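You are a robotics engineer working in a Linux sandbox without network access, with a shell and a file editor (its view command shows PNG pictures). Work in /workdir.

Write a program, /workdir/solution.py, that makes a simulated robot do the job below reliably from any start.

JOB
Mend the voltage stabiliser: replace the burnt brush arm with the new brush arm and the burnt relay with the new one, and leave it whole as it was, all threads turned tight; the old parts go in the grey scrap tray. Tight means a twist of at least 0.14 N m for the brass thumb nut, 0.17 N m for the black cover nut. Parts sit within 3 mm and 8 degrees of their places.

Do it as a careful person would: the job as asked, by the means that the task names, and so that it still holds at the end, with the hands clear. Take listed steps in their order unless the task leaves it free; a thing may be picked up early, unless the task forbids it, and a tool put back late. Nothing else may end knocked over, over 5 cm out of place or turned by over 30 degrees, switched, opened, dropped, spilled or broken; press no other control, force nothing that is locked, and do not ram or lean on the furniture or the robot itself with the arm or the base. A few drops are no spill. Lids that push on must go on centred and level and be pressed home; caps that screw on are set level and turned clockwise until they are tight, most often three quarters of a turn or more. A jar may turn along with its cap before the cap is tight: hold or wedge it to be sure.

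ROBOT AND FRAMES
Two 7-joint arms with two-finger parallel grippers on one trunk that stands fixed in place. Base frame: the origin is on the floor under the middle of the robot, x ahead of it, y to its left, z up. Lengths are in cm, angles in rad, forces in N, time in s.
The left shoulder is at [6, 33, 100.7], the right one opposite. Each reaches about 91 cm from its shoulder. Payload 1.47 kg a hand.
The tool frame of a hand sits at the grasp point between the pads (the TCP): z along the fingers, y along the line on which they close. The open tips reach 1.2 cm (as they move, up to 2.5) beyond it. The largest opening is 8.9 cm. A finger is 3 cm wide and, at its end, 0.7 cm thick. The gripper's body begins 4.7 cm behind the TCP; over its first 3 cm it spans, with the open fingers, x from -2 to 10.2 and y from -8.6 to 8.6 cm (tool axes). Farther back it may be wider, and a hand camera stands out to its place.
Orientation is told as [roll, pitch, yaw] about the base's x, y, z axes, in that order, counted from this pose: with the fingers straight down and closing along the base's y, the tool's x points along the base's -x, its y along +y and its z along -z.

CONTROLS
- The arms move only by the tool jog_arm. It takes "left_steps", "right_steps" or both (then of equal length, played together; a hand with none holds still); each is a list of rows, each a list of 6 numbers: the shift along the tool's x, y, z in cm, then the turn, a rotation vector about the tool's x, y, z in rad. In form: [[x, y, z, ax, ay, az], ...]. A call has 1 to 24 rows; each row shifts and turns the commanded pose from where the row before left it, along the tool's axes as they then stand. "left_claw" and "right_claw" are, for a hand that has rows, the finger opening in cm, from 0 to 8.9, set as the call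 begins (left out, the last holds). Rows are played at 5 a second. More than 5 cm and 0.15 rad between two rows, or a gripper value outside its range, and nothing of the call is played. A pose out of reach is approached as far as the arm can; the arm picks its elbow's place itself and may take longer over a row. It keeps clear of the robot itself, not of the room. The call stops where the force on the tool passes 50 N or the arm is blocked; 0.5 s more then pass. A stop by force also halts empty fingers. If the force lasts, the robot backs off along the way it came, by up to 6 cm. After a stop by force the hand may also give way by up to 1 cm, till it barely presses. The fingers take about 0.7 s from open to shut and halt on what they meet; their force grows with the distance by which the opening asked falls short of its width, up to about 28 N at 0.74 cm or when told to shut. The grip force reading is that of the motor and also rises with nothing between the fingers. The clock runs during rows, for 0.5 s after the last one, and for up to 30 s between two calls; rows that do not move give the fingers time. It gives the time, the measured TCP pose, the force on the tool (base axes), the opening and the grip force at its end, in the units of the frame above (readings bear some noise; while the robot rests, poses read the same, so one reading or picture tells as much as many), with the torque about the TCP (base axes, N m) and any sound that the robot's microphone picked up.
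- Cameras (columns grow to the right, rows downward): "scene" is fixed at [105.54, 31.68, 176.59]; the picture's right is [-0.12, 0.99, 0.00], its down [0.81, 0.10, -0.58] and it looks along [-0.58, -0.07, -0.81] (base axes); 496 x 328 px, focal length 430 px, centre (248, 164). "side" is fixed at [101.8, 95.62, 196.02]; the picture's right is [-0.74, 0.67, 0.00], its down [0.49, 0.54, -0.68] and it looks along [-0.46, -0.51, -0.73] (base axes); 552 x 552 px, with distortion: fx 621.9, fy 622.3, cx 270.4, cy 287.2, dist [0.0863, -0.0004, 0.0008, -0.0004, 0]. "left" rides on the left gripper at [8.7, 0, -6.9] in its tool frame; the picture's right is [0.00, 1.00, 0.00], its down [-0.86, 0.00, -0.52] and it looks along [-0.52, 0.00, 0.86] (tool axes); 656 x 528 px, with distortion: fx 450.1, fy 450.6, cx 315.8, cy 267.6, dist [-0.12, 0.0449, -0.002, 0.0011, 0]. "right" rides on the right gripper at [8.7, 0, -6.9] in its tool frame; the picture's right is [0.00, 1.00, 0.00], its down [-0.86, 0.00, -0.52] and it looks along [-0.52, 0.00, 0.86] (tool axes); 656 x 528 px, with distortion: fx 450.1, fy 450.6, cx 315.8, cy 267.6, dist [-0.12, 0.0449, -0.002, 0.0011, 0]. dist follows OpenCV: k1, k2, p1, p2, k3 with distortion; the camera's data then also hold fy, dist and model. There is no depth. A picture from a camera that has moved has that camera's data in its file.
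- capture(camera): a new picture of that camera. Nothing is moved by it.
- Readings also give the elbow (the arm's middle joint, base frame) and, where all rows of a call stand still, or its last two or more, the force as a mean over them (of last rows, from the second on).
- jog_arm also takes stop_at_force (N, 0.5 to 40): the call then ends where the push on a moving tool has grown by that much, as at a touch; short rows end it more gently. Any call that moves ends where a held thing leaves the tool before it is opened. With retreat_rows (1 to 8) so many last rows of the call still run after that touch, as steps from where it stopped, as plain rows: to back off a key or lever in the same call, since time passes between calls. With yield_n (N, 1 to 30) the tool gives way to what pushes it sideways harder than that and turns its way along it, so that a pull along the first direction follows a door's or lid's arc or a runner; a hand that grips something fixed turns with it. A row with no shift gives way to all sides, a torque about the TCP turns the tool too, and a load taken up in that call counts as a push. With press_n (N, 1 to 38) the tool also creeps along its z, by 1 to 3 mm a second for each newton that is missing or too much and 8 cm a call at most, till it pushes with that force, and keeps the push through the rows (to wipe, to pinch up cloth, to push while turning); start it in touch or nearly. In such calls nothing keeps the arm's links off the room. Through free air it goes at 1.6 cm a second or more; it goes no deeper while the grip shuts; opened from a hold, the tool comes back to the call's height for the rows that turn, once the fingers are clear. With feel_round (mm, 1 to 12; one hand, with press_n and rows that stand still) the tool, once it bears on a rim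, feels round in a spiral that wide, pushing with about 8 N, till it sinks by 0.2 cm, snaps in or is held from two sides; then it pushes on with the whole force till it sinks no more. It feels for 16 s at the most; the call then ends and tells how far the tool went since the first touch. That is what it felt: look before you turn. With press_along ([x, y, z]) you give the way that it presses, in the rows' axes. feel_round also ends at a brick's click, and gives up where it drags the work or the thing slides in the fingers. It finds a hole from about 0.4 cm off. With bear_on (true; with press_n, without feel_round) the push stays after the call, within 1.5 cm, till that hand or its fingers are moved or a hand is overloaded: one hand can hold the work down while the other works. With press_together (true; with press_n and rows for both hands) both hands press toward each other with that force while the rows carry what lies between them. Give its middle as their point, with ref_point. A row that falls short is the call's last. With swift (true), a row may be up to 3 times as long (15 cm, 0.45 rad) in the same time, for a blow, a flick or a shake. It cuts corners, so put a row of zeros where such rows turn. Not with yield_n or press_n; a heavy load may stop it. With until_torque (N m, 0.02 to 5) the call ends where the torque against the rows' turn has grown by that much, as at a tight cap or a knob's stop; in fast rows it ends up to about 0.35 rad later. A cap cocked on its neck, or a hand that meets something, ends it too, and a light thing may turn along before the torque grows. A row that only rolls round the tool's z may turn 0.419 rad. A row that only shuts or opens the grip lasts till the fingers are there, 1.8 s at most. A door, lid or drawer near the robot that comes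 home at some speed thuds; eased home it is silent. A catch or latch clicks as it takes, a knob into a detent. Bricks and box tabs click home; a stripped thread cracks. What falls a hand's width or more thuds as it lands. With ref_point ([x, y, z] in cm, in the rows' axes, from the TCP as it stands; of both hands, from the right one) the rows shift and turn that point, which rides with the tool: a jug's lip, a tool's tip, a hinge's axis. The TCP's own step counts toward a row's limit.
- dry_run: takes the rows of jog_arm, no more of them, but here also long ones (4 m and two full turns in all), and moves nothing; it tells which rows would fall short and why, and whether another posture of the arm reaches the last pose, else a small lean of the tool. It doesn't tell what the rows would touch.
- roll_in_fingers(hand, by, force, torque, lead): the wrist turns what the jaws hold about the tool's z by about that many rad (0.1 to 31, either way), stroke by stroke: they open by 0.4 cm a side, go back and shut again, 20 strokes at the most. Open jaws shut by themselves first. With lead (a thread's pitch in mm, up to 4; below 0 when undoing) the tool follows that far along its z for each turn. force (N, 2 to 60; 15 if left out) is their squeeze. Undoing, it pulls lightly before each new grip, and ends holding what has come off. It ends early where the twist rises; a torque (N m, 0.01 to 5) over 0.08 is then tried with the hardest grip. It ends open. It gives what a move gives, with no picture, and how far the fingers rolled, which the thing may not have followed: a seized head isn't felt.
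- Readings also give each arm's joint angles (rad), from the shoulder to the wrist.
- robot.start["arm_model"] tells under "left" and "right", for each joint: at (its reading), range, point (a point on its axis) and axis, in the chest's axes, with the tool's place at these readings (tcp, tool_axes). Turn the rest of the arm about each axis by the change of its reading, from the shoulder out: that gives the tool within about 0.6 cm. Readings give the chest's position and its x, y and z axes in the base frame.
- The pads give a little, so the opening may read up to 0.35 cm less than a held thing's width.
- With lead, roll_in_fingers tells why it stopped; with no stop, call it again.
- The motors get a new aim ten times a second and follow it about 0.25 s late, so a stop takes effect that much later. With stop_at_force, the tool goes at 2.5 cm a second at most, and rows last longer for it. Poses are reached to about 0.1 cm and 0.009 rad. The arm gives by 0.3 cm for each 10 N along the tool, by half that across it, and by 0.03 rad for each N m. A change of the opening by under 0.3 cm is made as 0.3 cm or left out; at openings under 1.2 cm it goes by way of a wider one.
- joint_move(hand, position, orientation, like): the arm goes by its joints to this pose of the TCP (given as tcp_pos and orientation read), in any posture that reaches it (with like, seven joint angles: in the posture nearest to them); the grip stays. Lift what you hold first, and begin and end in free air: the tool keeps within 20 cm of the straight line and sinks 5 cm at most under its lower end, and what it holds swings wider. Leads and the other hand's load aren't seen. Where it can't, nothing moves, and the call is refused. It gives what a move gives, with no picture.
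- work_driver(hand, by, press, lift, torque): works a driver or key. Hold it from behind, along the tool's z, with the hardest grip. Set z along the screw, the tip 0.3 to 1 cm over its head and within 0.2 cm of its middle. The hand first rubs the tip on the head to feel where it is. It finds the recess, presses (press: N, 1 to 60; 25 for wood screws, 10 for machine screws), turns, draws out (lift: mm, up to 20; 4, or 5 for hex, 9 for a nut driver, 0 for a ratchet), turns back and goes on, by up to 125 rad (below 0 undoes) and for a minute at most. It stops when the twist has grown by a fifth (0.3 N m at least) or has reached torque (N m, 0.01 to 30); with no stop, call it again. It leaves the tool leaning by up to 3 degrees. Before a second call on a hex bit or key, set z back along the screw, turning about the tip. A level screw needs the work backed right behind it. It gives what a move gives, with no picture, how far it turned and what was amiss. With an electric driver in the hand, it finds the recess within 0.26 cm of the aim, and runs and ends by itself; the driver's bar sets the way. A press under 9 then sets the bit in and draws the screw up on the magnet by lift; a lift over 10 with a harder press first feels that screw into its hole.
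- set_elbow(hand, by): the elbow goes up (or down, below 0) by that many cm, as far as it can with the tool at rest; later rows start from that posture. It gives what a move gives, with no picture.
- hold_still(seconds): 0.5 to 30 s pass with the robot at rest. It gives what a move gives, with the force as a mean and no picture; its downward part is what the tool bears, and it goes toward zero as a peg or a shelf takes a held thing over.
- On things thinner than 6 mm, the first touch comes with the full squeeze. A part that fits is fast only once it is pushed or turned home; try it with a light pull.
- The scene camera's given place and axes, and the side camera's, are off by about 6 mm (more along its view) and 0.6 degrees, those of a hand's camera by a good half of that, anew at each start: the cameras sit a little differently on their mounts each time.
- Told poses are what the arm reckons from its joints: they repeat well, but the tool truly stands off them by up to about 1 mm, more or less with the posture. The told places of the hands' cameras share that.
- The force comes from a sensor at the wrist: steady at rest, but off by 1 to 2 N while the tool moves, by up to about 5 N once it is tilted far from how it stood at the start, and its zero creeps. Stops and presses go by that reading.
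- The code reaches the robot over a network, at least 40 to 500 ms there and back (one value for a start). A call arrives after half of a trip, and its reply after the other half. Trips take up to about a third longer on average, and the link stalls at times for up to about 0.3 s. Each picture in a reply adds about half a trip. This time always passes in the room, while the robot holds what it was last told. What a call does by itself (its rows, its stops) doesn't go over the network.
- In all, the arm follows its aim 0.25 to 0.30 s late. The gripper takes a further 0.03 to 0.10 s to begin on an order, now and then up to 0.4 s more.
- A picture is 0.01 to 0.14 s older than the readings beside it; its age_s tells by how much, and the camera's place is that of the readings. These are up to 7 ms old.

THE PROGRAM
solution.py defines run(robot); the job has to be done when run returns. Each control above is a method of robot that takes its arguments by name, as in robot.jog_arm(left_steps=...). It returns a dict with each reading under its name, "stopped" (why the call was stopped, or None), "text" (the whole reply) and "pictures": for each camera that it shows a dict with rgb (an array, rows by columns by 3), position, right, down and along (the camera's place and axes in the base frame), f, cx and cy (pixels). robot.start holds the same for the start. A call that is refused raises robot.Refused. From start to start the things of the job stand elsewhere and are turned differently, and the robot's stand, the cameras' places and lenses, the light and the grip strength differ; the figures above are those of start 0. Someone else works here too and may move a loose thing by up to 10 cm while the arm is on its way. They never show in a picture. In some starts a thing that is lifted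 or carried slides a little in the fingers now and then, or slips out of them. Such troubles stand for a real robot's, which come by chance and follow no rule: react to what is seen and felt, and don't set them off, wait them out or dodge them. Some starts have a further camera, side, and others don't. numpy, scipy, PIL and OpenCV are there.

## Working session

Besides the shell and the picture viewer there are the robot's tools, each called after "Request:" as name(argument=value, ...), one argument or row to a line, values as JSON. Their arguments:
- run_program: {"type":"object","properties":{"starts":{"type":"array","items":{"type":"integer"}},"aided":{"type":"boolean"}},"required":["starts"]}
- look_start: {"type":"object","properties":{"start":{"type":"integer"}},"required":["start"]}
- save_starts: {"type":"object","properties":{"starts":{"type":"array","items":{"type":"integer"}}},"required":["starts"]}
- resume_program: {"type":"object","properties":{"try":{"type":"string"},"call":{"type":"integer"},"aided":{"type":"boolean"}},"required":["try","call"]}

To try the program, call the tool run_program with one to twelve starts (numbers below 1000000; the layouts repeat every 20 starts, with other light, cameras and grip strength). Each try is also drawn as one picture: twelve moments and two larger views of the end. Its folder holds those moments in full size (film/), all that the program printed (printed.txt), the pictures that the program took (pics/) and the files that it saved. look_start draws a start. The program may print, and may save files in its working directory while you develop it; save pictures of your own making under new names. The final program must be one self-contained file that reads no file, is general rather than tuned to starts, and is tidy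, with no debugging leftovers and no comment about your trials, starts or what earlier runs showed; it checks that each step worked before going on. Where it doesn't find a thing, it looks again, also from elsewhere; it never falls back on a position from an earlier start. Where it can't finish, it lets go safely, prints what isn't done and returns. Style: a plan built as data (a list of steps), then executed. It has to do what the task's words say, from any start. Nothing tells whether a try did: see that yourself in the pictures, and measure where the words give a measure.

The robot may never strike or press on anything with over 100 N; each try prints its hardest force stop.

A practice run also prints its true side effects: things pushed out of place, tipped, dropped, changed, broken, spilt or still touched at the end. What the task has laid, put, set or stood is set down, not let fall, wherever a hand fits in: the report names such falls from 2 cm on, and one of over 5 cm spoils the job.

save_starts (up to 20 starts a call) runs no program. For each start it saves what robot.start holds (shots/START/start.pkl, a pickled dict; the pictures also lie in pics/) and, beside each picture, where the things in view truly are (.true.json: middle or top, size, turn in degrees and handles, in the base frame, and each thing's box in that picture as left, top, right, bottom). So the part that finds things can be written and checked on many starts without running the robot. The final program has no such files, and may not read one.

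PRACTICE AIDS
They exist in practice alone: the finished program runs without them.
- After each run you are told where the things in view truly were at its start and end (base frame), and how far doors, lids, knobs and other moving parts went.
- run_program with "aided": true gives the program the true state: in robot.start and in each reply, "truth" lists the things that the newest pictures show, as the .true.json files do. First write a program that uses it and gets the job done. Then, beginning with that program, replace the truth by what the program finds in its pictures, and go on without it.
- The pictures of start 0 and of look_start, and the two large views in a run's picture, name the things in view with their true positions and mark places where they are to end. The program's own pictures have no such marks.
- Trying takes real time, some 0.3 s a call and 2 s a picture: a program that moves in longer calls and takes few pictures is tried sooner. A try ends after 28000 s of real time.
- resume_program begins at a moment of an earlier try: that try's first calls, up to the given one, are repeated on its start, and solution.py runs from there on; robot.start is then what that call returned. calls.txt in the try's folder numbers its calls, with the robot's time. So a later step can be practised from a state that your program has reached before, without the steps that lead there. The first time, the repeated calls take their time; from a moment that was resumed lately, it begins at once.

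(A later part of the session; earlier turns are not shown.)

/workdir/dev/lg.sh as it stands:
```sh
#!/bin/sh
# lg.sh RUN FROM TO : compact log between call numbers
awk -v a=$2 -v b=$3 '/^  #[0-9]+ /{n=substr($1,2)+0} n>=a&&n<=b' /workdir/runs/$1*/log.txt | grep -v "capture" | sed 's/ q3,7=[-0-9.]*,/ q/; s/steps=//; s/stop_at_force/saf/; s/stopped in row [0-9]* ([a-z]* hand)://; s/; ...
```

```bash
cd /workdir && cat src/b_vision.py
```

```text
# ---------------------------------------------------------------- pictures


def ramp(value, low, high):
    return np.clip((value - low) / (high - low), 0, 1)


def cue_picture(name, rgb):
    """How much each pixel looks like a material, from 0 to 1."""
    r, g, b = cv2.split(rgb)
    total = r + g + b
    warm, yellow = (r - g) / (total + 40), (g - b) / (total + 40)
    if name == "red":
        return ramp(warm - 1.5 * np.maximum(yellow, 0), 0.02, 0.2)
    if name == "green":
        return ramp(np.minimum(-warm, yellow + 0.05), 0.03, 0.12)
    if name == "yellow":
        return ramp(np.minimum(yellow, 2 * warm + 0.16), 0.08, 0.16)
    if name == "brass":
        return np.maximum(cue_picture("yellow", rgb), ramp(g / g.max(), 0.93, 0.99) * ramp(yellow, 0.0, 0.03))
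    if name == "brown":
        return ramp(warm + yellow, 0.11, 0.19)
    if name == "cool":
        return ramp(warm + yellow, 0.06, 0.0) * ramp(-warm, 0.1, 0.05)
    if name == "white":
        return ramp(total, 180, 360) * ramp(np.abs(warm), 0.06, 0.03) * ramp(np.abs(yellow - 0.015), 0.06, 0.035)
    if name == "soot":
        return ramp(yellow, 0.04, 0.018) * ramp(warm, -0.005, 0.02) * ramp(warm, 0.14, 0.09) * ramp(total, 600, 350)
    if name == "wood":
        return ramp(warm + yellow, 0.02, 0.05) * ramp(warm, 0.2, 0.15) * ramp(total, 420, 340)
    raise KeyError(name)


def block(x, y, z, gap=np.inf):
    """Points on a box that is given by its three ranges: its corners, and more if they are too far apart."""
    lines = [np.linspace(r[0], r[-1], max(len(r), int(np.ptp(r) / gap) + 2)) for r in (x, y, z)]
    points = np.stack(np.meshgrid(*lines, indexing="ij"), -1).reshape(-1, 3)
    return points[((points == points[0]) | (points == points[-1])).any(1)]


def drum(x, y, z, radius, count=16):
    """Points on the rims of an upright cylinder."""
    a = np.arange(count) * 2 * np.pi / count
    return np.array([[x + radius * np.cos(t), y + radius * np.sin(t), h] for t in a for h in z])


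def tip_reach(opening):
    """How far the finger tips stand beyond the TCP."""
    return float(np.interp(opening, [0, 1.3, 2.3, 3.5, 5, 7, 8.9], [2.5, 2.55, 2.56, 2.5, 2.33, 1.9, 1.25]))


def finger_blocks(opening, side):
    """Convex bodies, in tool axes, that enclose one finger and its link."""
    tip, inner = tip_reach(opening), opening / 2
    pad = block((-1.6, 1.6), side * (inner + np.array([-0.03, 0.8])), (tip + 0.1, tip - 4.2))
    back = block((-1.6, 1.6), side * (inner + np.array([0.3, 1.5])), (tip - 1.2, tip - 4.2))
    joint = block((-1.9, 1.9), side * (inner + np.array([0.3, 2.3])), (tip - 3.3, tip - 4.2))
    link = block((-1.9, 1.9), side * (inner + np.array([0.3, 4.6])), (-4.7,))
    return pad, back, np.r_[joint, link]


class View:
    """One picture with its camera; `mount` corrects the camera's told place, and `gain` its colours."""

    def __init__(self, picture, mount=None, gain=1.0):
        self.rgb = np.minimum(np.asarray(picture["rgb"]) * gain, 255.0 * np.min(gain)).astype(np.float32)
        u, _, vt = np.linalg.svd(np.array([picture[k] for k in ("right", "down", "along")], float).T)
        self.told = Pose(picture["position"], u @ vt)
        self.focal = np.array([picture["f"], picture.get("fy", picture["f"])])
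        self.centre = np.array([picture["cx"], picture["cy"]])
        self.dist = np.array(picture.get("dist", np.zeros(5)), float)
        self.mount = np.zeros(6) if mount is None else mount
        self.tool = None
        self.cues = {}
        self.clear = np.zeros(self.rgb.shape[:2], np.uint8)
        self.clear[3:-3, 3:-3] = 1

    @property
    def camera(self):
        return self.told.nudged(self.mount)

    def hide(self, corners):
        """Leaves out the part of the picture that a convex body covers."""
        cv2.fillConvexPoly(self.clear, cv2.convexHull(self.project(corners).astype(np.int32)), 0)
        return self

    def hide_fingers(self, tool, opening):
        self.tool = tool
        for side in (-1, 1):
            for corners in finger_blocks(opening, side):
                self.hide(tool @ corners)
        return self

    def project(self, points, camera=None):
        camera = camera or self.camera
        local = (points - camera.p) @ camera.R
        depth = np.maximum(local[..., 2], 0.5)
        x, y = np.clip(local[..., 0] / depth, -1.3, 1.3), np.clip(local[..., 1] / depth, -1.3, 1.3)
        k1, k2, p1, p2, k3 = self.dist
        r2 = x * x + y * y
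        gain = 1 + r2 * (k1 + r2 * (k2 + r2 * k3))
        bent = [x * gain + 2 * p1 * x * y + p2 * (r2 + 2 * x * x),
                y * gain + 2 * p2 * x * y + p1 * (r2 + 2 * y * y)]
        return np.stack(bent, -1) * self.focal + self.centre

    def cue(self, name):
        """The picture of a material; "-name" gives its opposite."""
        if name not in self.cues:
            self.cues[name] = (1 - self.cue(name[1:]) if name[0] == "-"
                               else cue_picture(name, cv2.GaussianBlur(self.rgb, (0, 0), 0.8)))
        return self.cues[name]

    @staticmethod
    def sample(picture, pixels):
        grid = pixels.reshape(-1, 2).astype(np.float32)
        grid = np.pad(grid, ((0, 1024 - len(grid) % 1024), (0, 0))).reshape(-1, 1024, 2)
        values = cv2.remap(picture, grid, None, cv2.INTER_LINEAR, borderMode=cv2.BORDER_REPLICATE)
        values = values.reshape(-1, *picture.shape[2:])[:pixels.size // 2]
        return values.reshape(pixels.shape[:-1] + picture.shape[2:])

    def sees(self, pixels):
        return self.sample(self.clear, pixels) > 0

    def materials(self, cues, pixels):
        """For each sample (the last axis but one), how much its pixel looks like its material."""
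        values = np.zeros(pixels.shape[:-1])
        for cue in set(cues) - {""}:
            values[..., cues == cue] = self.sample(self.cue(cue), pixels[..., cues == cue, :])
        return values


# ---------------------------------------------------------------- edge models


class Samples:
    """Points on a thing, each with a tangent, the side that is outside, and a material.

    On an edge, the material is the one that lies inside ("": any contrast). A sample counts only
    while both its `facing` directions face the camera, and never behind one of the `solids`.
    """

    def __init__(self, *pieces, solids=()):
        self.pieces, self.solids = pieces, solids
        self.points, self.tangents, self.outward, self.facing, self.cue = (
            np.concatenate(column) for column in zip(*pieces))

    def shown(self, view, pose, shifts=np.zeros(3)):
        eye = pose.inverse() @ view.camera.p
        eyes = eye - shifts @ pose.R
        shown = True
        for facing in self.facing.swapaxes(0, 1):
            shown = shown & (eyes @ facing.T >= np.sum(self.points * facing, 1))
        for corners in self.solids:
            ends = (corners[[0, -1], None] - self.points) / (eye - self.points + 1e-9)
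            enters, leaves = ends.min(0).max(1), ends.max(0).min(1)
            shown &= (enters > leaves) | (enters < 0.01)
        return shown


def spots(cue, points, facing=0.0, also=0.0, tangent=0.0, outward=0.0):
    points = np.array(points, float)

    def each(v):
        return np.broadcast_to(np.array(v, float), points.shape)

    return (points, each(tangent), each(outward), np.stack([each(facing), each(also)], 1),
            np.array([cue] * len(points), object))


def line(a, b, gap):
    """Points between two ends, and their direction."""
    a, b = np.array(a, float), np.array(b, float)
    span = length(b - a)
    margin = min(0.12 / span, 0.2)
    return a + np.linspace(margin, 1 - margin, max(3, int(span / gap)))[:, None] * (b - a), (b - a) / span


def spokes(count, offset=0.5):
    """Level unit vectors all round."""
    a = (np.arange(count) + offset) * 2 * np.pi / count
    return np.c_[np.cos(a), np.sin(a), 0 * a]


def edge(a, b, outward, cue="", facing=0.0, gap=0.2):
    points, tangent = line(a, b, gap)
    return spots(cue, points, facing, 0.0, tangent, outward)


def rectangle(x, y, z, cue="", facing=0, gap=0.2, corner=0.0):
    """A level rectangle; with `facing` 1 only its near sides count, with -1 its far sides."""
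    (x0, x1), (y0, y1) = x, y
    sides = [((x0 + corner, y0), (x1 - corner, y0), (0, -1, 0)), ((x0 + corner, y1), (x1 - corner, y1), (0, 1, 0)),
             ((x0, y0 + corner), (x0, y1 - corner), (-1, 0, 0)), ((x1, y0 + corner), (x1, y1 - corner), (1, 0, 0))]
    return [edge((*a, z), (*b, z), out, cue, facing * np.array(out), gap) for a, b, out in sides]


def circle(x, y, z, radius, cue="", facing=0, count=32):
    """A level circle; with `facing` 1 only its near half counts, with -1 its far half."""
    out = spokes(count)
    return spots(cue, [x, y, z] + radius * out, facing * out, 0.0, np.cross(UP, out), out)


def on_face(normal, *pieces):
    """The same samples, counting only while a face is turned towards the camera."""
    return [(p, t, o, np.stack([f[:, 0], np.broadcast_to(normal, p.shape)], 1), c) for p, t, o, f, c in pieces]


def ridge(points, tangent, one, other, cue, sharp=True):
    """Samples where two faces meet: an outline while only one is in view, and a crease while both are."""
    pieces = [spots(cue, points, s * one, -s * other, tangent, one + other) for s in (1, -1)]
    return pieces + [spots("", points, one, other, tangent, one + other)] * sharp


def box_ridges(ranges, cue, gap):
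    pieces, axes = [], np.eye(3)
    for along, i, j in ((0, 1, 2), (1, 2, 0), (2, 0, 1)):
        for a, b in ((0, 0), (0, 1), (1, 0), (1, 1)):
            ends = [ranges[i][a] * axes[i] + ranges[j][b] * axes[j] + t * axes[along] for t in ranges[along]]
            pieces += ridge(*line(*ends, gap), (2 * a - 1) * axes[i], (2 * b - 1) * axes[j], cue)
    return pieces


def drum_ridges(radius, height, cue, count):
    out = spokes(count)
    pieces = ridge(radius * out, np.cross(UP, out), -UP, out, cue)
    pieces += ridge(radius * out + height * UP, np.cross(UP, out), UP, out, cue)
    for z in line(0 * UP, height * UP, 6.0 / count)[0]:
        pieces += ridge(radius * out + z, UP, spokes(count, 0), spokes(count, 1), cue, False)
    return pieces


def halo(pieces, inside, outside):
    """Marks of a material just inside the outline that some ridges make, and of its absence outside."""
    marks = []
    for points, tangents, outward, facing, cue in pieces:
        if cue[0]:
            outward = outward / np.linalg.norm(outward, axis=1)[:, None]
            marks += [(points - inside * outward, tangents, outward, facing, cue),
                      (points + outside * outward, tangents, outward, facing, "-" + cue)]
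    return marks


def trace(view, edges, pose, reach):
    """Looks across each visible edge sample for the edge in the picture.

    Gives the samples' indices, the pixels found, the normals and the edges' strengths.
    """
    pixels = view.project(pose @ edges.points)
    index = np.flatnonzero(edges.shown(view, pose) & view.sees(pixels))
    if not len(index):
        return index, np.zeros((0, 2)), np.zeros((0, 2)), np.zeros(0)
    points, pixels, cues = edges.points[index], pixels[index], edges.cue[index]
    along = view.project(pose @ (points + 0.05 * edges.tangents[index])) - pixels
    along /= np.linalg.norm(along, axis=1)[:, None] + 1e-9
    normals = along[:, ::-1] * [1, -1]
    outside = view.project(pose @ (points + 0.05 * edges.outward[index])) - pixels
    normals *= np.where(np.sum(normals * outside, 1) < 0, -1, 1)[:, None]
    offsets = np.arange(-reach - 2, reach + 2.01, 0.5)
    grid = pixels[:, None] + offsets[:, None] * normals[:, None]
    colours = sum(view.sample(view.rgb, grid + k * along[:, None]) for k in (-1.3, 0, 1.3)) / 3
    colours = gaussian_filter1d(colours, 1.2, axis=1)
    slope = np.linalg.norm(colours[:, 2:] - colours[:, :-2], axis=2)
    strength = slope / (np.linalg.norm(colours[:, 1:-1], axis=2) + 60)
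    material = np.pad(view.materials(cues, grid.swapaxes(0, 1)).T, ((0, 0), (3, 3)), mode="edge")
    merit = np.minimum(strength, 0.1) + 0.1 * strength
    merit *= np.clip(0.25 + 1.5 * (material[:, :-8] - material[:, 8:]), 0, 1)
    peak = np.zeros_like(slope, bool)
    peak[:, 1:-1] = (slope[:, 1:-1] > slope[:, :-2]) & (slope[:, 1:-1] >= slope[:, 2:])
    inner = offsets[1:-1]
    merit *= peak * (np.abs(inner) <= reach) * view.sees(grid[:, 1:-1]) / (1 + (inner / reach) ** 2)
    best = np.clip(merit.argmax(1), 1, len(inner) - 2)
    rows = np.arange(len(index))
    before, top, after = (slope[rows, best + k] for k in (-1, 0, 1))
    shift = inner[best] + 0.25 * np.clip((before - after) / np.minimum(before - 2 * top + after, -1e-6), -1, 1)
    weight = ramp(strength[rows, best], 0.008, 0.04) * (merit[rows, best] > 0)
    return index, pixels + shift[:, None] * normals, normals, weight


def fit(views, edges, pose, free=(0, 1, 5), reaches=(8, 5, 3, 2), axes=None, calibrate=False):
    """Moves an edge model onto the edges in the views.

    `free` lists the shifts (0 to 2) and turns (3 to 5) that may change, along the base's axes or
    the given ones. With `calibrate` the views' camera mount is corrected along with it.
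    Gives the pose, how well edges support it (from 0 to 1, mostly by its least certain direction),
    and the share of the samples that is visible.
    """
    free = list(free)
    axes = np.eye(3) if axes is None else axes
    count = len(free) + 6 * calibrate
    scale = np.where(np.r_[free, np.arange(6 * calibrate)] < 3, 1.0, 0.1)

    def moved(x):
        step = np.zeros(6)
        step[free] = x[:len(free)]
        return Pose(pose.p + axes @ step[:3], rot(axes @ step[3:]) @ pose.R)

    def misses(x):
        thing, gaps = moved(x), []
        for view, (index, found, normals, _) in zip(views, traces):
            camera = view.told.nudged(view.mount + (x[-6:] if calibrate else 0))
            gaps.append(np.sum(normals * (view.project(thing @ edges.points[index], camera) - found), 1))
        return np.concatenate(gaps)

    for reach in reaches:
        traces = [trace(view, edges, pose, reach) for view in views]
        strength = np.concatenate([t[3] for t in traces])
        if strength.sum() < 6:
            return pose, 0.0, 0.0
        base = misses(np.zeros(count))
        J = np.array([(misses(step) - base) / 1e-3 for step in np.diag(scale) * 1e-3]).T
        x = np.zeros(count)
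        for spread in np.geomspace(reach, max(0.5, reach / 6), 6):
            weight = strength / (1 + ((base + J @ x) / spread) ** 2) ** 2
            x = -np.linalg.solve(J.T @ (J * weight[:, None]) + 2.0 * np.eye(count), J.T @ (weight * base))
        pose = moved(x * scale)
        if calibrate:
            views[0].mount += (x * scale)[-6:]
    hits = np.minimum(2 * strength, 1) * (np.abs(base + J @ x) < 1.2)
    J = J[:, [k for k, axis in enumerate(free) if k < 2 or axis == 5]]
    total = J.T @ J
    total += 0.01 * np.diag(np.diag(total)) + 1e-6 * np.eye(len(total))
    total[:2, :2] += 0.004 * np.trace(total[:2, :2]) * np.eye(2)
    weakest = np.linalg.eigvals(np.linalg.solve(total, J.T @ (J * hits[:, None]))).real.min()
    visible = len(hits) / sum(edges.shown(view, pose).sum() for view in views)
    return pose, 0.7 * weakest + 0.3 * hits.mean(), visible


def likeness(view, marks, pose, shifts=np.zeros((1, 3)), seen=0.0):
    """How well the materials match a thing at a pose and at shifts of it, from -1 to 1."""
    shown = marks.shown(view, pose, shifts)
    used = shown.any(0)
    shown, cues = shown[:, used], marks.cue[used]
    pixels = view.project(pose @ marks.points[used] + shifts[:, None])
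    counted = view.sees(pixels) & shown
    values = (2 * view.materials(cues, pixels) - 1) * counted
    scores = [(values[:, g].sum(1) + 0.2) / (np.maximum(counted[:, g].sum(1), seen * shown[:, g].sum(1)) + 0.5)
              for g in (cues == cue for cue in sorted(set(cues)))]
    return (np.mean(scores, 0) + np.min(scores, 0)) / 2


def best_two(values):
    """The mean of the two highest values along the first axis: a thing may be hidden in the other views."""
    return np.sort(values, 0)[-2:].mean(0)


def search(views, shape, places, turns, keep):
    """The likeliest poses of a thing, with its origin at one of the places and turned in one of the ways."""
    found = []
    for pose in turns:
        score = best_two([likeness(view, shape.marks, pose, places, 0.8) for view in views])
        found += [(score[k], pose.shifted(places[k])) for k in np.argsort(-score)[:max(8, 60 // len(turns))]]
    chosen = []
    for score, pose in sorted(found, key=lambda f: -f[0]):
        if score > 0 and all(pose.away(c) > shape.size / 4 or length(rotvec(c.R.T @ pose.R)) > 0.3 for c in chosen):
            chosen.append(pose)
        if len(chosen) == keep:
            break
    return chosen


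def headings(shape, pose):
    """A pose turned about the vertical in small steps, as far as that makes the thing look different."""
    period = shape.period if abs(pose.R[2, 2]) > 0.99 else np.pi if shape.period == 0 else 2 * np.pi
    return [pose.turned(yaw) for yaw in np.arange(0, max(period, 0.1) - 0.01, np.pi / 18)]


def ends_swapped(shape, pose, axis=UP):
    """A thing after half a turn about an axis through its middle."""
    R = rot(np.pi * axis) @ pose.R
    return Pose(pose @ shape.middle - R @ shape.middle, R)


def match(views, shape, starts, free=(0, 1, 5), slack=0.3, seen=0.3, axes=None, alike=(-0.6, 0.2)):
    """The best fit from some starting poses that are off by about `slack`, with its grade from 0 to 1.

    The grade drops where less than the share `seen` of the thing is in the pictures, and over the
    range `alike` of its likeness.
    """
    best = (None, 0.0)
    for start in starts:
        spins = shape.period == 0 and abs(start.R[2, 2]) > 0.9
        reach = np.clip(slack * views[0].focal[0] / length(views[0].camera.p - start.p), 3, 24)
        pose, share, visible = fit(views, shape.edges, start, [axis for axis in free if axis != 5 or not spins],
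                                   np.geomspace(reach, 2, 5).round(), axes)
        looks = best_two([likeness(view, shape.marks, pose)[0] for view in views])
        grade = share * min(visible / seen, 1) * ramp(looks, *alike)
        if grade > best[1] and abs(pose.p[2] - start.p[2]) < max(1.5 * slack, 1):
            best = (pose, grade)
    return best


def around(pose, by):
    """A pose and four others beside it."""
    return [pose.shifted([x, y, 0]) for x, y in ((0, 0), (by, 0), (-by, 0), (0, by), (0, -by))]


def lattice(span, step, heights=(0.0,)):
    steps = np.arange(-int(span / step), int(span / step) + 1) * step
    return np.stack(np.meshgrid(steps, steps, heights), -1).reshape(-1, 3)


def spot(view, shape, seed, span, free=(0, 1, 5), vacant=None):
    """The best fit of a thing that stands like a seed and within a span of it, at a place that is `vacant`."""
    shifts = lattice(span, shape.size / 9)
    shifts = shifts[view.sees(view.project(seed.p + shifts)) | (np.linalg.norm(shifts, axis=1) < 2 * shape.size)]
    if vacant:
        shifts = shifts[vacant(seed.p + shifts)]
    starts = search([view], shape, shifts, headings(shape, seed), 6) if len(shifts) else []
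    starts += [ends_swapped(shape, start) for start in starts[:3] if shape.period > np.pi]
    pose, _ = match([view], shape, starts, free, shape.size / 6, 0.7, alike=(-0.2, 0.5))
    starts = around(pose, shape.size / 12) if pose else []
    return match([view], shape, starts, free, shape.size / 12, 0.7, alike=(-0.2, 0.5))


def blobs(views, shape, places, keep=10):
    """Those of some places at which the views show a patch of a part's material and of about its size."""
    scores = []
    for view in views:
        pixels = view.project(places)
        radius = 0.5 * view.focal[0] / length(view.camera.p - places.mean(0))
        cue = view.cue(shape.cue)
        patch = cv2.GaussianBlur(cue, (0, 0), radius) - 0.8 * cv2.GaussianBlur(cue, (0, 0), 4 * radius)
        scores.append(view.sample(patch, pixels) * view.sees(pixels))
    score, chosen = best_two(scores), []
    while len(chosen) < keep and score.max() > 0.08:
        chosen.append(places[score.argmax()])
        score[np.linalg.norm(places - chosen[-1], axis=1) < 1.6] = 0
    return chosen


def hunt(views, shape, places):
    """The best fit of a part that lies on any of its sides, with its middle near one of the places."""
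    near = lattice(0.8, 0.4, (-0.5, 0, 0.5))
    places = [blob + near for blob in blobs(views, shape, places)]
    if not places:
        return None, 0.0
    turns = [Pose(-pose.R @ shape.middle, pose.R) for R in shape.rests for pose in headings(shape, Pose(0 * UP, R))]
    starts = search(views, shape, np.concatenate(places), turns, 12)
    pose, _ = match(views, shape, starts, range(6), 0.45, 0.6, alike=(-0.2, 0.5))
    return refit(views, shape, pose) if pose else (None, 0.0)


def refit(views, shape, pose):
    """The best fit near a pose, with the part's ends and faces also tried the other way round."""
    others = [ends_swapped(shape, pose, axis) for axis in pose.R.T] if shape.period else []
    return match(views, shape, around(pose, 0.2) + others, range(6), 0.3, 0.6, alike=(-0.2, 0.5))


def lettering(view, face, pose):
    """The fine print on a grid of points that covers a thing's top; None if the view does not show it."""
    pixels = view.project(pose @ face)
    if unit(pose.inverse() @ view.camera.p - face.mean((0, 1)))[2] < 0.25 or view.sees(pixels).mean() < 0.9:
        return None
    grey = view.sample(view.rgb, pixels).sum(2) + 30
    return cv2.GaussianBlur(grey, (0, 0), 1) / cv2.GaussianBlur(grey, (0, 0), 5) - 1


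def right_way_round(views, shape, pose, face, label):
    """Of the poses in which a plain box looks the same, the one in which its top shows a known label."""
    def agreement(candidate):
        prints = [lettering(view, face, candidate) for view in views]
        return max((cv2.matchTemplate(p, label[4:-4, 4:-4], cv2.TM_CCOEFF_NORMED).max() for p in prints if p is not None),
                   default=0.2)

    return max([pose] + [ends_swapped(shape, pose, axis) for axis in pose.R.T], key=agreement)


def finger_gain(view):
    """The gain for each colour that brings the fingers in a hand's view to a neutral dark grey."""
    fingers = cv2.erode(1 - view.clear, np.ones((35, 35), np.uint8)) > 0
    pixels = view.rgb[fingers]
    return 39 / pixels[pixels.sum(1) <= np.percentile(pixels.sum(1), 70)].mean(0)


def room_view(picture):
    """A view of a fixed camera, balanced on the floor and walls."""
    pixels = np.asarray(picture["rgb"], float).reshape(-1, 3)
    grey = pixels[(np.ptp(pixels, axis=1) < 0.2 * pixels.max(1)) & (pixels.max(1) > np.median(pixels.max(1)))]
    return View(picture, gain=[166, 166, 176] / grey.mean(0) if len(grey) else 1.0)
```

```bash
cd /workdir && sh dev/lg.sh 034_start173 346 480 190
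```

```text
 #346 t723.1 let_go>claw 1:[0] claw=2.7 > p[52.46,19.46,84.27] F[-0.17,0.53,0.26] Tz0.0 w2.72 q-1.068 
STEP 11 ('screw_on', 'brass nut') call 346 t723.1 level 75.91
 #347 t724.9 travel>move 4:[-0.01,-0.01,-4.36] > p[52.46,19.46,88.65] F[0.1,0.6,0.0] Tz-0.01 w2.72 q-1.016 
 #348 t726.6 look_at>travel 4:[1.94,0.19,-6.27,0,0,0.17] claw=7.0 > p[52.9,17.53,94.86] F[-0.1,0.6,-0.1] Tz-0.01 w7.05 q-1.119 
 TRUE new brush arm 52.8 18.7 81.8 -69.0 1
 match chassis n5 (52.90,17.59,75.91 y-65.7 t0.0) -> (52.91,17.56,75.91 y-65.7 t0.0) mid[52.91, 17.56, 76.34] g0.79
 #350 t729.9 look_at>travel 8:[-13.53,-8.33,6.22,0,0,-0.27] claw=7.0 > p[56.81,32.98,88.65] F[-0.2,0.5,-0.2] Tz-0.01 w7.05 q-1.269 
 match brass nut n5 (56.96,33.02,75.91 y-169.1 t0.0) -> (56.92,32.89,75.91 y-169.1 t0.0) mid[56.92, 32.89, 76.66] g0.76
 #352 t732.0 descend>travel 2:[0.13,-0.01,0.03,0,0,-0.13] claw=3.26 > p[56.89,32.86,88.65] F[0.1,0.8,0.0] Tz-0.02 w3.25 q-1.145 
 #353 t736.0 descend>feel 15:[-0.01,0.01,7.32] saf=7 > p[56.87,32.85,81.25] F[0.2,0.7,0.0] Tz0.0 w3.25 q-1.232 
 match brass nut n5 (56.92,32.89,75.91 y-169.1 t0.0) -> (56.95,32.92,75.91 y-169.1 t0.0) mid[56.95, 32.92, 76.66] g0.73
 #355 t738.0 reach>move 2:[0,-0.06,0,0,-0.01,0.0] > p[56.92,32.91,81.29] F[0.0,0.8,0.2] Tz-0.01 w3.25 q-1.229 
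 #356 t740.4 reach>feel 7:[0.03,0.02,2.59] saf=6 > p[56.94,32.9,78.7] F[0.1,0.8,0.0] Tz0.0 w3.25 q-1.286 
 #357 t741.5 reach>settle 1:[0,0.03,0,0,-0.01,-0.01] > p[56.98,32.92,78.68] F[-0.2,0.7,0.1] Tz-0.01 w3.25 q-1.271 
 #358 t742.7 reach>settle 1:[0,0.05,-0.01] > p[56.9,32.79,78.64] F[-0.1,1.0,0.2] Tz0.0 w3.25 q-1.269 
 #359 t743.9 reach>settle 1:[-0.04,-0.04,-0.03] > p[56.9,32.93,78.76] F[0.0,0.5,0.1] Tz-0.01 w3.25 q-1.278 
 #360 t745.2 shut_on>claw 1:[0] claw=0.0 > p[56.9,32.94,78.77] F[0.03,0.8,0.01] Tz-0.01 w2.2 q-1.278 
 TRUE brass thumb nut 57.0 33.0 76.8 30.0 0
 match brass nut n4 (56.96,32.94,75.88 y-169.1 t0.4) -> (57.05,32.81,76.05 y-169.0 t3.0) mid[57.03, 32.84, 76.8] g0.54
 #362 t747.7 lift_out>feel 4:[0.01,0,-1.2] saf=9 > p[56.9,32.91,79.95] F[0.1,0.6,-0.5] Tz-0.01 w2.2 q-1.26 
 #363 t749.1 travel>move 2:[0.01,0,-1.37] > p[56.85,32.88,81.34] F[-0.1,0.8,-0.6] Tz-0.02 w2.2 q-1.239 
 #364 t750.7 travel>move 5:[0.04,-0.01,-7.14] > p[56.9,32.85,88.39] F[0.0,0.7,-0.3] Tz-0.01 w0.0 q-1.147 STOP the held thing left the tool
TROUBLE the part slipped from the fingers @ travel>move>arrive>follow>jog>read
 #365 t752.3 recover 3:[0] > p[56.89,32.9,88.38] F[-0.03,0.78,-0.21] Tz-0.01 w0.0 q-1.148 
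 #366 t753.6 recover>claw 1:[0] claw=3.26 > p[56.89,32.9,88.38] F[0.01,0.8,-0.23] Tz-0.01 w3.29 q-1.148 
 #367 t756.0 recover>feel 7:[0.01,-0.01,-3.0] saf=15 > p[56.84,32.84,91.44] F[0.1,0.8,-0.2] Tz-0.01 w3.29 q-1.112 
 #368 t758.4 look_at>travel 7:[12.49,9.53,-3.46,0,0,0.44] claw=7.0 > p[52.93,17.45,94.86] F[-0.1,0.9,0.0] Tz-0.02 w6.99 q-1.15 
 TRUE brass thumb nut 60.3 33.3 77.0 -146.0 166
 match chassis n5 (52.91,17.56,75.91 y-65.7 t0.0) -> (52.92,17.57,75.91 y-65.7 t0.0) mid[52.92, 17.57, 76.34] g0.85
 #370 t761.6 look_at>travel 8:[-10.74,-10.91,-4.1,0,0,-0.92] claw=7.0 > p[56.94,32.85,99.06] F[-0.2,0.6,-0.1] Tz-0.01 w6.99 q-0.576 
 #372 t766.5 look_at>travel 16:[-0.03,0.02,0.14,0,0,1.99] claw=7.0 > p[56.9,32.86,98.87] F[0.0,0.8,0.0] Tz0.0 w6.99 q-2.548 
 #374 t772.9 look_at>travel 24:[-0.01,0.01,-0.04,0,0,-3.31] claw=7.0 > p[56.95,32.89,98.87] F[0.1,0.8,0.0] Tz0.0 w6.99 q0.703 
 #375 t775.1 look_at>travel 6:[0,-0.01,-0.01,0,0,-0.69] claw=7.0 > p[56.92,32.87,98.9] F[-0.1,0.4,-0.4] Tz-0.01 w6.99 q1.379 
 TRUE burnt brush arm 53.7 -17.7 77.0 -47.0 9
 match cover n5 (46.05,44.00,75.11 y114.0 t0.0) -> (46.07,43.98,75.11 y113.9 t0.0) mid[46.07, 43.98, 86.01] g0.87
 match chassis n5 (52.92,17.57,75.91 y-65.7 t0.0) -> (52.88,17.55,75.91 y-65.7 t0.0) mid[52.88, 17.55, 76.34] g0.60
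 match chassis n9 (52.14,18.35,75.91 y-75.7 t0.0) -> (54.40,18.78,75.91 y-39.7 t0.0) mid[54.4, 18.78, 76.34] g0.24
 match chassis n5 (54.40,18.78,75.91 y-39.7 t0.0) -> (53.76,18.97,75.91 y-39.1 t0.0) mid[53.76, 18.97, 76.34] g0.26
 match brass nut n11 (60.15,33.31,76.51 y0.0 t0.0) -> (60.51,33.08,75.81 y0.5 t11.1) mid[60.36, 33.11, 76.55] g0.77
 match brass nut n5 (60.51,33.08,75.81 y0.5 t11.1) -> (60.52,33.09,75.82 y0.4 t11.7) mid[60.37, 33.12, 76.55] g0.80
 #377 t778.6 look_at>travel 5:[0.55,3.38,10.37,0,0,-0.01] claw=7.0 > p[60.33,33.23,88.48] F[-0.1,0.6,-0.3] Tz-0.01 w6.99 q1.223 
 #379 t783.4 look_at>travel 16:[-0.03,0.06,-0.04,0,0,2.0] claw=7.0 > p[60.32,33.03,88.52] F[0.1,0.5,-0.3] Tz-0.01 w6.99 q-0.641 
 #381 t788.2 look_at>travel 16:[-0.01,-0.03,-0.07,0,0,2.0] claw=7.0 > p[60.34,33.12,88.54] F[0.2,0.7,0.1] Tz0.0 w6.99 q-2.545 
 match brass nut n5 (60.52,33.09,75.82 y0.4 t11.7) -> (60.56,33.20,75.82 y-0.3 t12.3) mid[60.4, 33.18, 76.55] g0.72
 #383 t794.1 descend>travel 20:[-0.05,0,6.5,0,0,-2.61] claw=3.26 > p[60.37,33.14,82.07] F[0.2,0.8,0.0] Tz-0.01 w3.29 q-0.133 
 #384 t795.4 descend>feel 2:[-0.05,-0.05,0.74] saf=7 > p[60.34,33.1,81.29] F[0.2,0.9,-0.2] Tz0.0 w3.29 q-0.138 
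 match brass nut n5 (60.56,33.20,75.82 y-83.6 t12.3) -> (60.44,33.17,75.82 y-83.6 t12.3) mid[60.28, 33.15, 76.55] g0.58
 #386 t797.5 reach>move 2:[-0.05,-0.01,0,0,-0.01,0.01] > p[60.24,33.16,81.32] F[0.3,0.8,-0.2] Tz0.0 w3.29 q-0.141 
 #387 t800.1 reach>feel 7:[0.04,0.06,2.64,-0.01,0,-0.0] saf=6 > p[60.31,33.13,78.95] F[0.1,0.7,0.8] Tz0.0 w3.29 q-0.164 STOP 
 #388 t801.7 shut_on>claw 1:[0] claw=0.0 > p[60.32,33.12,78.99] F[0.17,1.33,1.48] Tz-0.01 w2.17 q-0.162 
 TRUE brass thumb nut 60.3 33.2 77.0 -144.0 166
 match brass nut n4 (60.47,33.14,75.81 y-83.7 t12.0) -> (59.05,32.98,74.73 y-83.7 t3.7) mid[59.0, 32.97, 75.48] g0.34
 #390 t804.2 lift_out>feel 4:[0,0,-1.2] saf=9 > p[60.34,33.12,80.11] F[0.1,0.6,-0.5] Tz-0.01 w2.17 q-0.15 
 #391 t805.5 travel>move 2:[0,0,-0.41] > p[60.33,33.11,80.55] F[0.0,0.5,-1.0] Tz-0.01 w2.17 q-0.147 
 #392 t807.3 travel>move 4:[-0.02,0.01,-5.85] > p[60.3,33.11,86.39] F[0.3,0.8,-0.9] Tz-0.01 w2.17 q-0.093 
 #393 t809.9 present>travel 8:[-7.77,12.92,-1.69,0.02,-0.21,0.21] > p[52.65,20.01,88.66] F[-0.1,0.8,-0.7] Tz0.02 w2.17 q0.024 
 TRUE brass thumb nut 52.3 20.1 86.7 -157.0 177
 match chassis n5 (52.88,17.55,75.91 y-65.7 t0.0) -> (52.88,17.58,75.91 y-65.6 t0.0) mid[52.88, 17.58, 76.34] g0.62
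 match chassis n9 (53.66,18.32,75.91 y-45.7 t0.0) -> (53.47,16.27,75.91 y-65.7 t0.0) mid[53.47, 16.27, 76.34] g0.21
 match chassis n5 (53.47,16.27,75.91 y-65.7 t0.0) -> (53.74,16.38,75.91 y-65.7 t0.0) mid[53.74, 16.38, 76.34] g0.22
 #395 t812.3 descend>travel 2:[0.14,0,0.53] > p[52.72,20.02,88.12] F[0.2,0.7,-0.5] Tz0.02 w2.17 q0.023 
 TRUE brass thumb nut 52.3 20.1 86.1 -157.0 177
 GRASP brass nut None None None 
 match chassis n5 (52.88,17.58,75.91 y-65.6 t0.0) -> (52.88,17.58,75.91 y-65.7 t0.0) mid[52.88, 17.58, 76.34] g0.59
 #397 t814.5 present>move 3:[0.19,0,0.89] > p[52.69,20.0,87.24] F[0.1,0.7,-0.7] Tz0.02 w2.17 q0.026 
 #398 t815.7 present>settle 1:[0.02,-0.03,0.02,-0.01,-0.01,0.0] > p[52.69,20.0,87.21] F[0.0,0.6,-0.9] Tz0.01 w2.17 q0.017 
 #399 t817.2 present>tare 3:[0] > p[52.69,20.0,87.21] F[0.1,0.67,-0.74] Tz0.02 w2.17 q0.017 
 #400 t821.6 thread_on>feel 17:[0.41,0,1.9] saf=3.5 > p[52.68,20.03,85.36] F[0.5,0.6,0.7] Tz0.02 w2.17 q-0.007 
 #401 t823.0 let_go>claw 1:[0] claw=3.26 > p[52.72,20.04,85.31] F[0.19,1.18,1.16] Tz0.03 w3.25 q-0.012 
 #402 t824.3 screw_on>move 2:[-0.54,0,-2.44] > p[52.57,20.03,87.8] F[0.3,0.9,-0.5] Tz0.02 w3.29 q0.007 
 #403 t825.7 travel>move 2:[-0.22,0,-0.97] > p[52.65,20.05,88.83] F[0.2,0.7,-0.4] Tz0.02 w3.29 q0.014 
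 #404 t830.5 descend>travel 19:[-0.18,-0.31,0.33,-0.16,0.06,-2.43] claw=3.26 > p[52.14,20.0,88.54] F[-0.1,0.6,-0.2] Tz-0.01 w3.29 q2.466 
 TRUE new brush arm 52.8 18.7 81.8 -71.0 0
 TRUE brass thumb nut 52.3 20.1 83.3 -158.0 180
 match chassis n5 (52.88,17.58,75.91 y-65.7 t0.0) -> (52.93,17.56,75.91 y-65.7 t0.0) mid[52.93, 17.56, 76.34] g0.85
 #406 t832.5 reach>move 2:[-0.01,0.03,0,-0.01,0,0.01] > p[52.14,20.09,88.51] F[0.2,0.8,-0.5] Tz-0.01 w3.29 q2.464 
 #407 t834.9 reach>feel 7:[-0.08,-0.04,2.73] saf=6 > p[52.14,19.97,85.79] F[-0.2,0.6,0.1] Tz0.0 w3.29 q2.403 
 #408 t836.2 shut_on>claw 1:[0] claw=0.0 > p[52.14,20.0,85.78] F[0.33,1.19,-0.02] Tz0.0 w2.13 q2.403 
 #409 t837.4 screw_on 1:[0,0,0.1] > p[52.15,19.99,85.78] F[-0.4,1.3,2.3] Tz-0.01 w2.13 q2.402 
 #410 t841.0 screw_on>roll 13:[0,0,0.08,0,0,5.0] until_torque=0.12 > p[52.2,20.08,85.62] F[0.8,3.4,2.3] Tz-0.01 w2.07 q-2.442 
 #411 t842.4 screw_on>claw 1:[0] claw=3.26 > p[52.12,19.99,85.52] F[0.23,1.42,0.13] Tz0.0 w3.19 q-2.433 
 #412 t846.1 wind_back>roll 14:[0,0,0,0,0,-5.03] > p[52.18,19.99,85.58] F[0.3,0.9,-0.3] Tz-0.01 w3.19 q2.424 
 #413 t847.5 wind_back>move 2:[0.02,0,-0.17] > p[52.16,19.98,85.69] F[-0.1,0.9,-0.2] Tz0.0 w3.19 q2.435 
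 #414 t849.1 shut_on>claw 1:[0] claw=0.0 > p[52.17,20.0,85.68] F[-0.24,1.21,-0.34] Tz-0.01 w2.07 q2.435 
 #415 t852.6 screw_on>roll 13:[0,0,0.08,0,0,5.03] until_torque=0.12 > p[52.18,20.08,85.66] F[0.3,3.4,1.5] Tz0.0 w2.07 q-2.438 
 #416 t854.0 screw_on>claw 1:[0] claw=3.26 > p[52.16,19.97,85.59] F[0.18,1.34,0.05] Tz-0.01 w3.19 q-2.436 
 #417 t857.8 wind_back>roll 14:[0,0,0,0,0,-5.04] > p[52.21,20.01,85.59] F[0.0,0.7,-0.6] Tz-0.01 w3.19 q2.438 
 #418 t859.1 shut_on>claw 1:[0] claw=0.0 > p[52.21,20.02,85.58] F[-0.06,0.67,-0.48] Tz-0.01 w2.07 q2.436 
 #419 t862.7 screw_on>roll 13:[0,0,0.08,0,0,5.04] until_torque=0.12 > p[52.16,20.09,85.52] F[-0.3,3.3,1.6] Tz0.01 w2.07 q-2.44 
 #420 t864.1 screw_on>claw 1:[0] claw=3.26 > p[52.13,19.98,85.4] F[0.17,1.35,0.07] Tz0.0 w3.25 q-2.429 
 #421 t867.8 wind_back>roll 14:[0,0,0,0,0,-5.03] > p[52.17,19.98,85.47] F[0.3,0.7,-0.3] Tz-0.01 w3.25 q2.426 
 #422 t869.2 wind_back>move 2:[0.02,0.02,-0.12] > p[52.17,20.0,85.59] F[0.2,0.8,-0.2] Tz-0.01 w3.25 q2.426 
 #423 t870.5 shut_on>claw 1:[0] claw=0.0 > p[52.17,20.01,85.57] F[0.24,0.81,-0.41] Tz-0.01 w2.07 q2.426 
 #424 t874.1 screw_on>roll 13:[0,0,0.08,0,0,5.03] until_torque=0.12 > p[52.18,20.09,85.53] F[1.3,2.9,1.3] Tz-0.01 w2.07 q-2.428 
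 #425 t875.5 screw_on>claw 1:[0] claw=3.26 > p[52.14,20.05,85.46] F[0.22,1.3,-0.01] Tz-0.01 w3.25 q-2.438 
 #426 t879.2 wind_back>roll 14:[0,0,0,0,0,-5.04] > p[52.14,20.07,85.41] F[0.0,0.8,-0.4] Tz-0.01 w3.25 q2.436 
 #427 t880.6 wind_back>move 2:[-0.06,-0.02,-0.1] > p[52.13,19.97,85.57] F[0.1,0.6,-0.4] Tz-0.01 w3.25 q2.438 
 #428 t882.0 shut_on>claw 1:[0] claw=0.0 > p[52.16,20.02,85.58] F[0.57,1.29,-0.04] Tz-0.01 w2.07 q2.44 
 #429 t885.5 screw_on>roll 13:[0,0,0.08,0,0,5.04] until_torque=0.12 > p[52.17,20.04,85.49] F[-1.2,4.1,2.9] Tz0.0 w2.13 q-2.433 
 #430 t887.3 screw_on>claw 1:[0] claw=3.26 > p[52.16,20.04,85.48] F[0.03,0.77,-0.25] Tz-0.01 w3.25 q-2.438 
 #431 t891.0 wind_back>roll 14:[0,0,0,0,0,-5.04] > p[52.17,19.98,85.39] F[0.2,0.7,-0.3] Tz-0.01 w3.25 q2.468 
 #432 t892.4 shut_on>claw 1:[0] claw=0.0 > p[52.17,19.99,85.4] F[0.16,0.77,-0.25] Tz0.0 w2.07 q2.466 
 #433 t896.0 screw_on>roll 13:[0,0,0.08,0,0,5.07] until_torque=0.12 > p[52.25,20.07,85.35] F[0.9,3.0,1.5] Tz0.0 w2.07 q-2.461 
 #434 t897.4 screw_on>claw 1:[0] claw=3.26 > p[52.19,19.99,85.25] F[0.08,1.09,0.17] Tz-0.01 w3.19 q-2.457 
 #435 t901.1 wind_back>roll 14:[0,0,0,0,0,-5.06] > p[52.19,19.96,85.29] F[-0.1,1.0,-0.3] Tz-0.01 w3.19 q2.464 
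 #436 t902.5 wind_back>move 2:[0.05,0.02,-0.14] > p[52.21,19.96,85.43] F[-0.2,0.9,-0.5] Tz-0.02 w3.19 q2.463 
 #437 t904.1 shut_on>claw 1:[0] claw=0.0 > p[52.1,20.05,85.39] F[-0.15,1.32,-0.37] Tz0.0 w2.13 q2.464 
 #438 t907.7 screw_on>roll 13:[0,0,0.08,0,0,5.06] until_torque=0.12 > p[52.15,20.05,85.36] F[-1.0,1.5,2.0] Tz-0.03 w2.07 q-2.485 
 #439 t909.0 screw_on>claw 1:[0] claw=3.26 > p[52.12,20.03,85.32] F[-0.39,0.83,-0.01] Tz-0.01 w3.25 q-2.478 
 #440 t912.8 wind_back>roll 14:[0,0,0,0,0,-5.08] > p[52.12,20.04,85.28] F[0.0,0.6,-0.5] Tz-0.01 w3.25 q2.463 
 #441 t914.2 wind_back>move 2:[-0.05,0.01,-0.15] > p[52.18,20.0,85.42] F[0.1,0.4,-0.1] Tz0.0 w3.25 q2.464 
 #442 t915.5 shut_on>claw 1:[0] claw=0.0 > p[52.19,19.98,85.42] F[0.06,0.72,-0.08] Tz0.0 w2.13 q2.464 
 #443 t919.1 screw_on>roll 13:[0,0,0.08,0,0,5.06] until_torque=0.12 > p[52.21,20.03,85.36] F[0.4,2.8,1.9] Tz-0.02 w2.07 q-2.449 
 #444 t920.5 screw_on>claw 1:[0] claw=3.26 > p[52.17,19.98,85.31] F[-0.08,1.17,0.31] Tz-0.01 w3.19 q-2.447 
 #445 t924.4 wind_back>roll 14:[0,0,0,0,0,-5.05] > p[52.18,19.99,85.3] F[0.0,0.7,-0.4] Tz-0.01 w3.19 q2.456 
 #446 t925.8 wind_back>move 2:[0.02,0,-0.13] > p[52.18,19.98,85.41] F[-0.2,0.7,-0.8] Tz0.0 w3.19 q2.457 
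 #447 t927.1 shut_on>claw 1:[0] claw=0.0 > p[52.17,20.0,85.4] F[-0.03,0.84,-0.58] Tz0.0 w2.13 q2.457 
 #448 t930.7 screw_on>roll 13:[0,0,0.08,0,0,5.06] until_torque=0.12 > p[52.22,20.06,85.37] F[-0.4,3.4,1.2] Tz-0.01 w2.13 q-2.459 
 #449 t932.1 screw_on>claw 1:[0] claw=3.26 > p[52.17,19.98,85.25] F[-0.22,1.71,0.32] Tz0.0 w3.25 q-2.457 
 #450 t935.8 wind_back>roll 14:[0,0,0,0,0,-5.06] > p[52.23,20.03,85.35] F[-0.2,0.6,-0.3] Tz0.0 w3.25 q2.45 
 #451 t937.4 shut_on>claw 1:[0] claw=0.0 > p[52.23,20.03,85.35] F[-0.3,0.65,-0.43] Tz0.0 w2.13 q2.449 
 #452 t941.0 screw_on>roll 13:[0,0,0.08,0,0,5.05] until_torque=0.12 > p[52.22,20.05,85.25] F[-1.9,2.7,2.8] Tz0.0 w2.07 q-2.456 
 #453 t942.7 screw_on>claw 1:[0] claw=3.26 > p[52.21,20.05,85.24] F[-0.23,0.6,-0.38] Tz0.0 w3.19 q-2.459 
 #454 t945.1 wind_back>roll 7:[0,0,0,0,0,-2.46] > p[52.17,19.96,85.17] F[0.1,0.4,-0.5] Tz-0.01 w3.19 q-0.033 
 #455 t946.5 wind_back>move 2:[-0.02,-0.05,-0.26] > p[52.21,20.11,85.42] F[0.0,0.5,-0.3] Tz-0.02 w3.19 q-0.04 
 #456 t987.5 screw_on roll_in_fingers by=12 force=28 torque=0.24 lead=1.0 > p[52.1,20.07,85.48] F[-0.06,0.63,0.03] Tz0.01 w3.19 q-2.52 fingers rolled: 12.008 | strokes: 5
 #457 t990.1 wind_back>roll 8:[0,0,0,0,0,-2.52] > p[52.11,20.09,85.47] F[-0.1,0.9,-0.7] Tz0.0 w3.25 q-0.031 
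 #458 t1031.4 screw_on roll_in_fingers by=12 force=28 torque=0.24 lead=1.0 > p[52.15,20.16,85.46] F[-0.37,0.54,-0.31] Tz-0.01 w3.19 q-2.536 fingers rolled: 12.008 | strokes: 5
 #459 t1034.0 wind_back>roll 8:[0,0,0,0,0,-2.54] > p[52.17,20.21,85.45] F[-0.4,0.6,-0.2] Tz0.0 w3.19 q-0.045 
 #460 t1035.3 wind_back>move 2:[0.06,0.19,0.02] > p[52.14,19.98,85.42] F[-0.3,0.8,-0.2] Tz-0.01 w3.19 q-0.04 
 #461 t1075.7 screw_on roll_in_fingers by=12 force=28 torque=0.24 lead=1.0 > p[52.15,20.04,85.41] F[-0.19,0.41,-0.23] Tz-0.01 w3.19 q-2.567 fingers rolled: 12.008 | strokes: 5
 #462 t1078.3 wind_back>roll 8:[0,0,0,0,0,-2.57] > p[52.18,20.04,85.38] F[-0.5,0.5,-0.5] Tz-0.01 w3.25 q-0.044 
 #463 t1080.1 travel>move 4:[-0.02,-0.02,-3.25] > p[52.12,20.08,88.61] F[-0.1,0.6,-0.5] Tz0.0 w3.25 q-0.054 
 #464 t1084.2 look_at>travel 16:[2.27,0.04,-6.35,0,0.01,1.97] claw=7.0 > p[52.87,17.47,94.93] F[-0.1,0.5,-0.2] Tz-0.01 w7.05 q-1.981 
 TRUE brass thumb nut 52.2 20.1 83.3 -58.0 180
 match chassis n5 (52.93,17.56,75.91 y-65.7 t0.0) -> (52.92,17.59,75.91 y-65.6 t0.0) mid[52.92, 17.59, 76.34] g0.72
 #466 t1086.9 descend>travel 5:[-0.9,2.49,6.31,0,0,0.55] claw=3.26 > p[52.12,20.03,88.57] F[-0.4,0.6,0.1] Tz0.0 w3.19 q-2.559 
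 #467 t1088.2 descend>feel 2:[-0.05,0,0.53,0.01,0,0.0] saf=7 > p[52.21,20.12,88.07] F[-0.3,0.7,-0.4] Tz0.01 w3.19 q-2.566 
 match chassis n5 (52.92,17.59,75.91 y-65.6 t0.0) -> (52.95,17.61,75.91 y-65.6 t0.0) mid[52.95, 17.61, 76.34] g0.48
 #469 t1090.3 reach>move 2:[0.11,0.02,0] > p[52.08,20.06,88.09] F[-0.2,0.4,-0.2] Tz0.0 w3.25 q-2.564 
 #470 t1092.7 reach>feel 7:[-0.02,0.04,2.74] saf=6 > p[52.09,20.13,85.36] F[-0.1,0.5,-0.5] Tz-0.01 w3.25 q-2.553 
 #471 t1094.3 unscrew>tare 3:[0] > p[52.09,20.13,85.36] F[-0.21,0.31,-0.31] Tz-0.01 w3.19 q-2.553 
 #472 t1095.6 shut_on>claw 1:[0] claw=0.0 > p[52.09,20.13,85.36] F[-0.25,0.33,-0.28] Tz-0.01 w2.07 q-2.553 
 #473 t1100.0 unscrew>roll 17:[0,0,-0.28,0,0,-5.15] > p[52.08,20.1,85.67] F[-0.24,0.4,-0.75] Tz0.0 w2.07 q2.52 
 #474 t1101.8 fetch>unscrew 4:[0,0,-0.3] > p[52.08,20.1,86.0] F[-0.26,0.49,-0.74] Tz0.0 w2.07 q2.52 
 TRUE new brush arm 52.9 18.8 81.8 -62.0 0
 TRUE brass thumb nut 52.2 20.1 84.0 -122.0 180
 match brass nut n4 (52.15,20.07,83.16 y-130.3 t0.3) -> (52.20,20.01,82.71 y-130.3 t2.3) mid[52.19, 20.03, 83.46] g0.41
 #476 t1104.2 lift_out>feel 4:[-0.01,0,-1.45] saf=9 > p[52.1,20.13,87.45] F[-0.3,0.1,-0.6] Tz-0.01 w2.07 q2.527 
TROUBLE the brass nut does not get tight @ _run_module_as_main>_run_code><module>>run>attempt>screw_on
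 #477 t1105.8 recover 3:[0] > p[52.09,20.13,87.43] F[-0.27,0.1,-0.45] Tz-0.01 w2.07 q2.527 
 #478 t1108.1 recover>feel 7:[-0.01,0,-3.0] saf=15 > p[52.07,20.11,90.44] F[-0.3,0.4,-0.9] Tz-0.01 w2.07 q2.536 
 #479 t1113.1 present>travel 20:[0.05,0.03,2.64,0,0,2.54] > p[52.09,20.11,87.73] F[-0.4,0.1,-0.9] Tz-0.01 w2.07 q0.016 
 TRUE brass thumb nut 52.1 20.2 85.7 92.0 180
 match chassis n5 (52.92,17.59,75.91 y-65.6 t0.0) -> (52.90,17.56,75.91 y-65.6 t0.0) mid[52.9, 17.56, 76.34] g0.68
```

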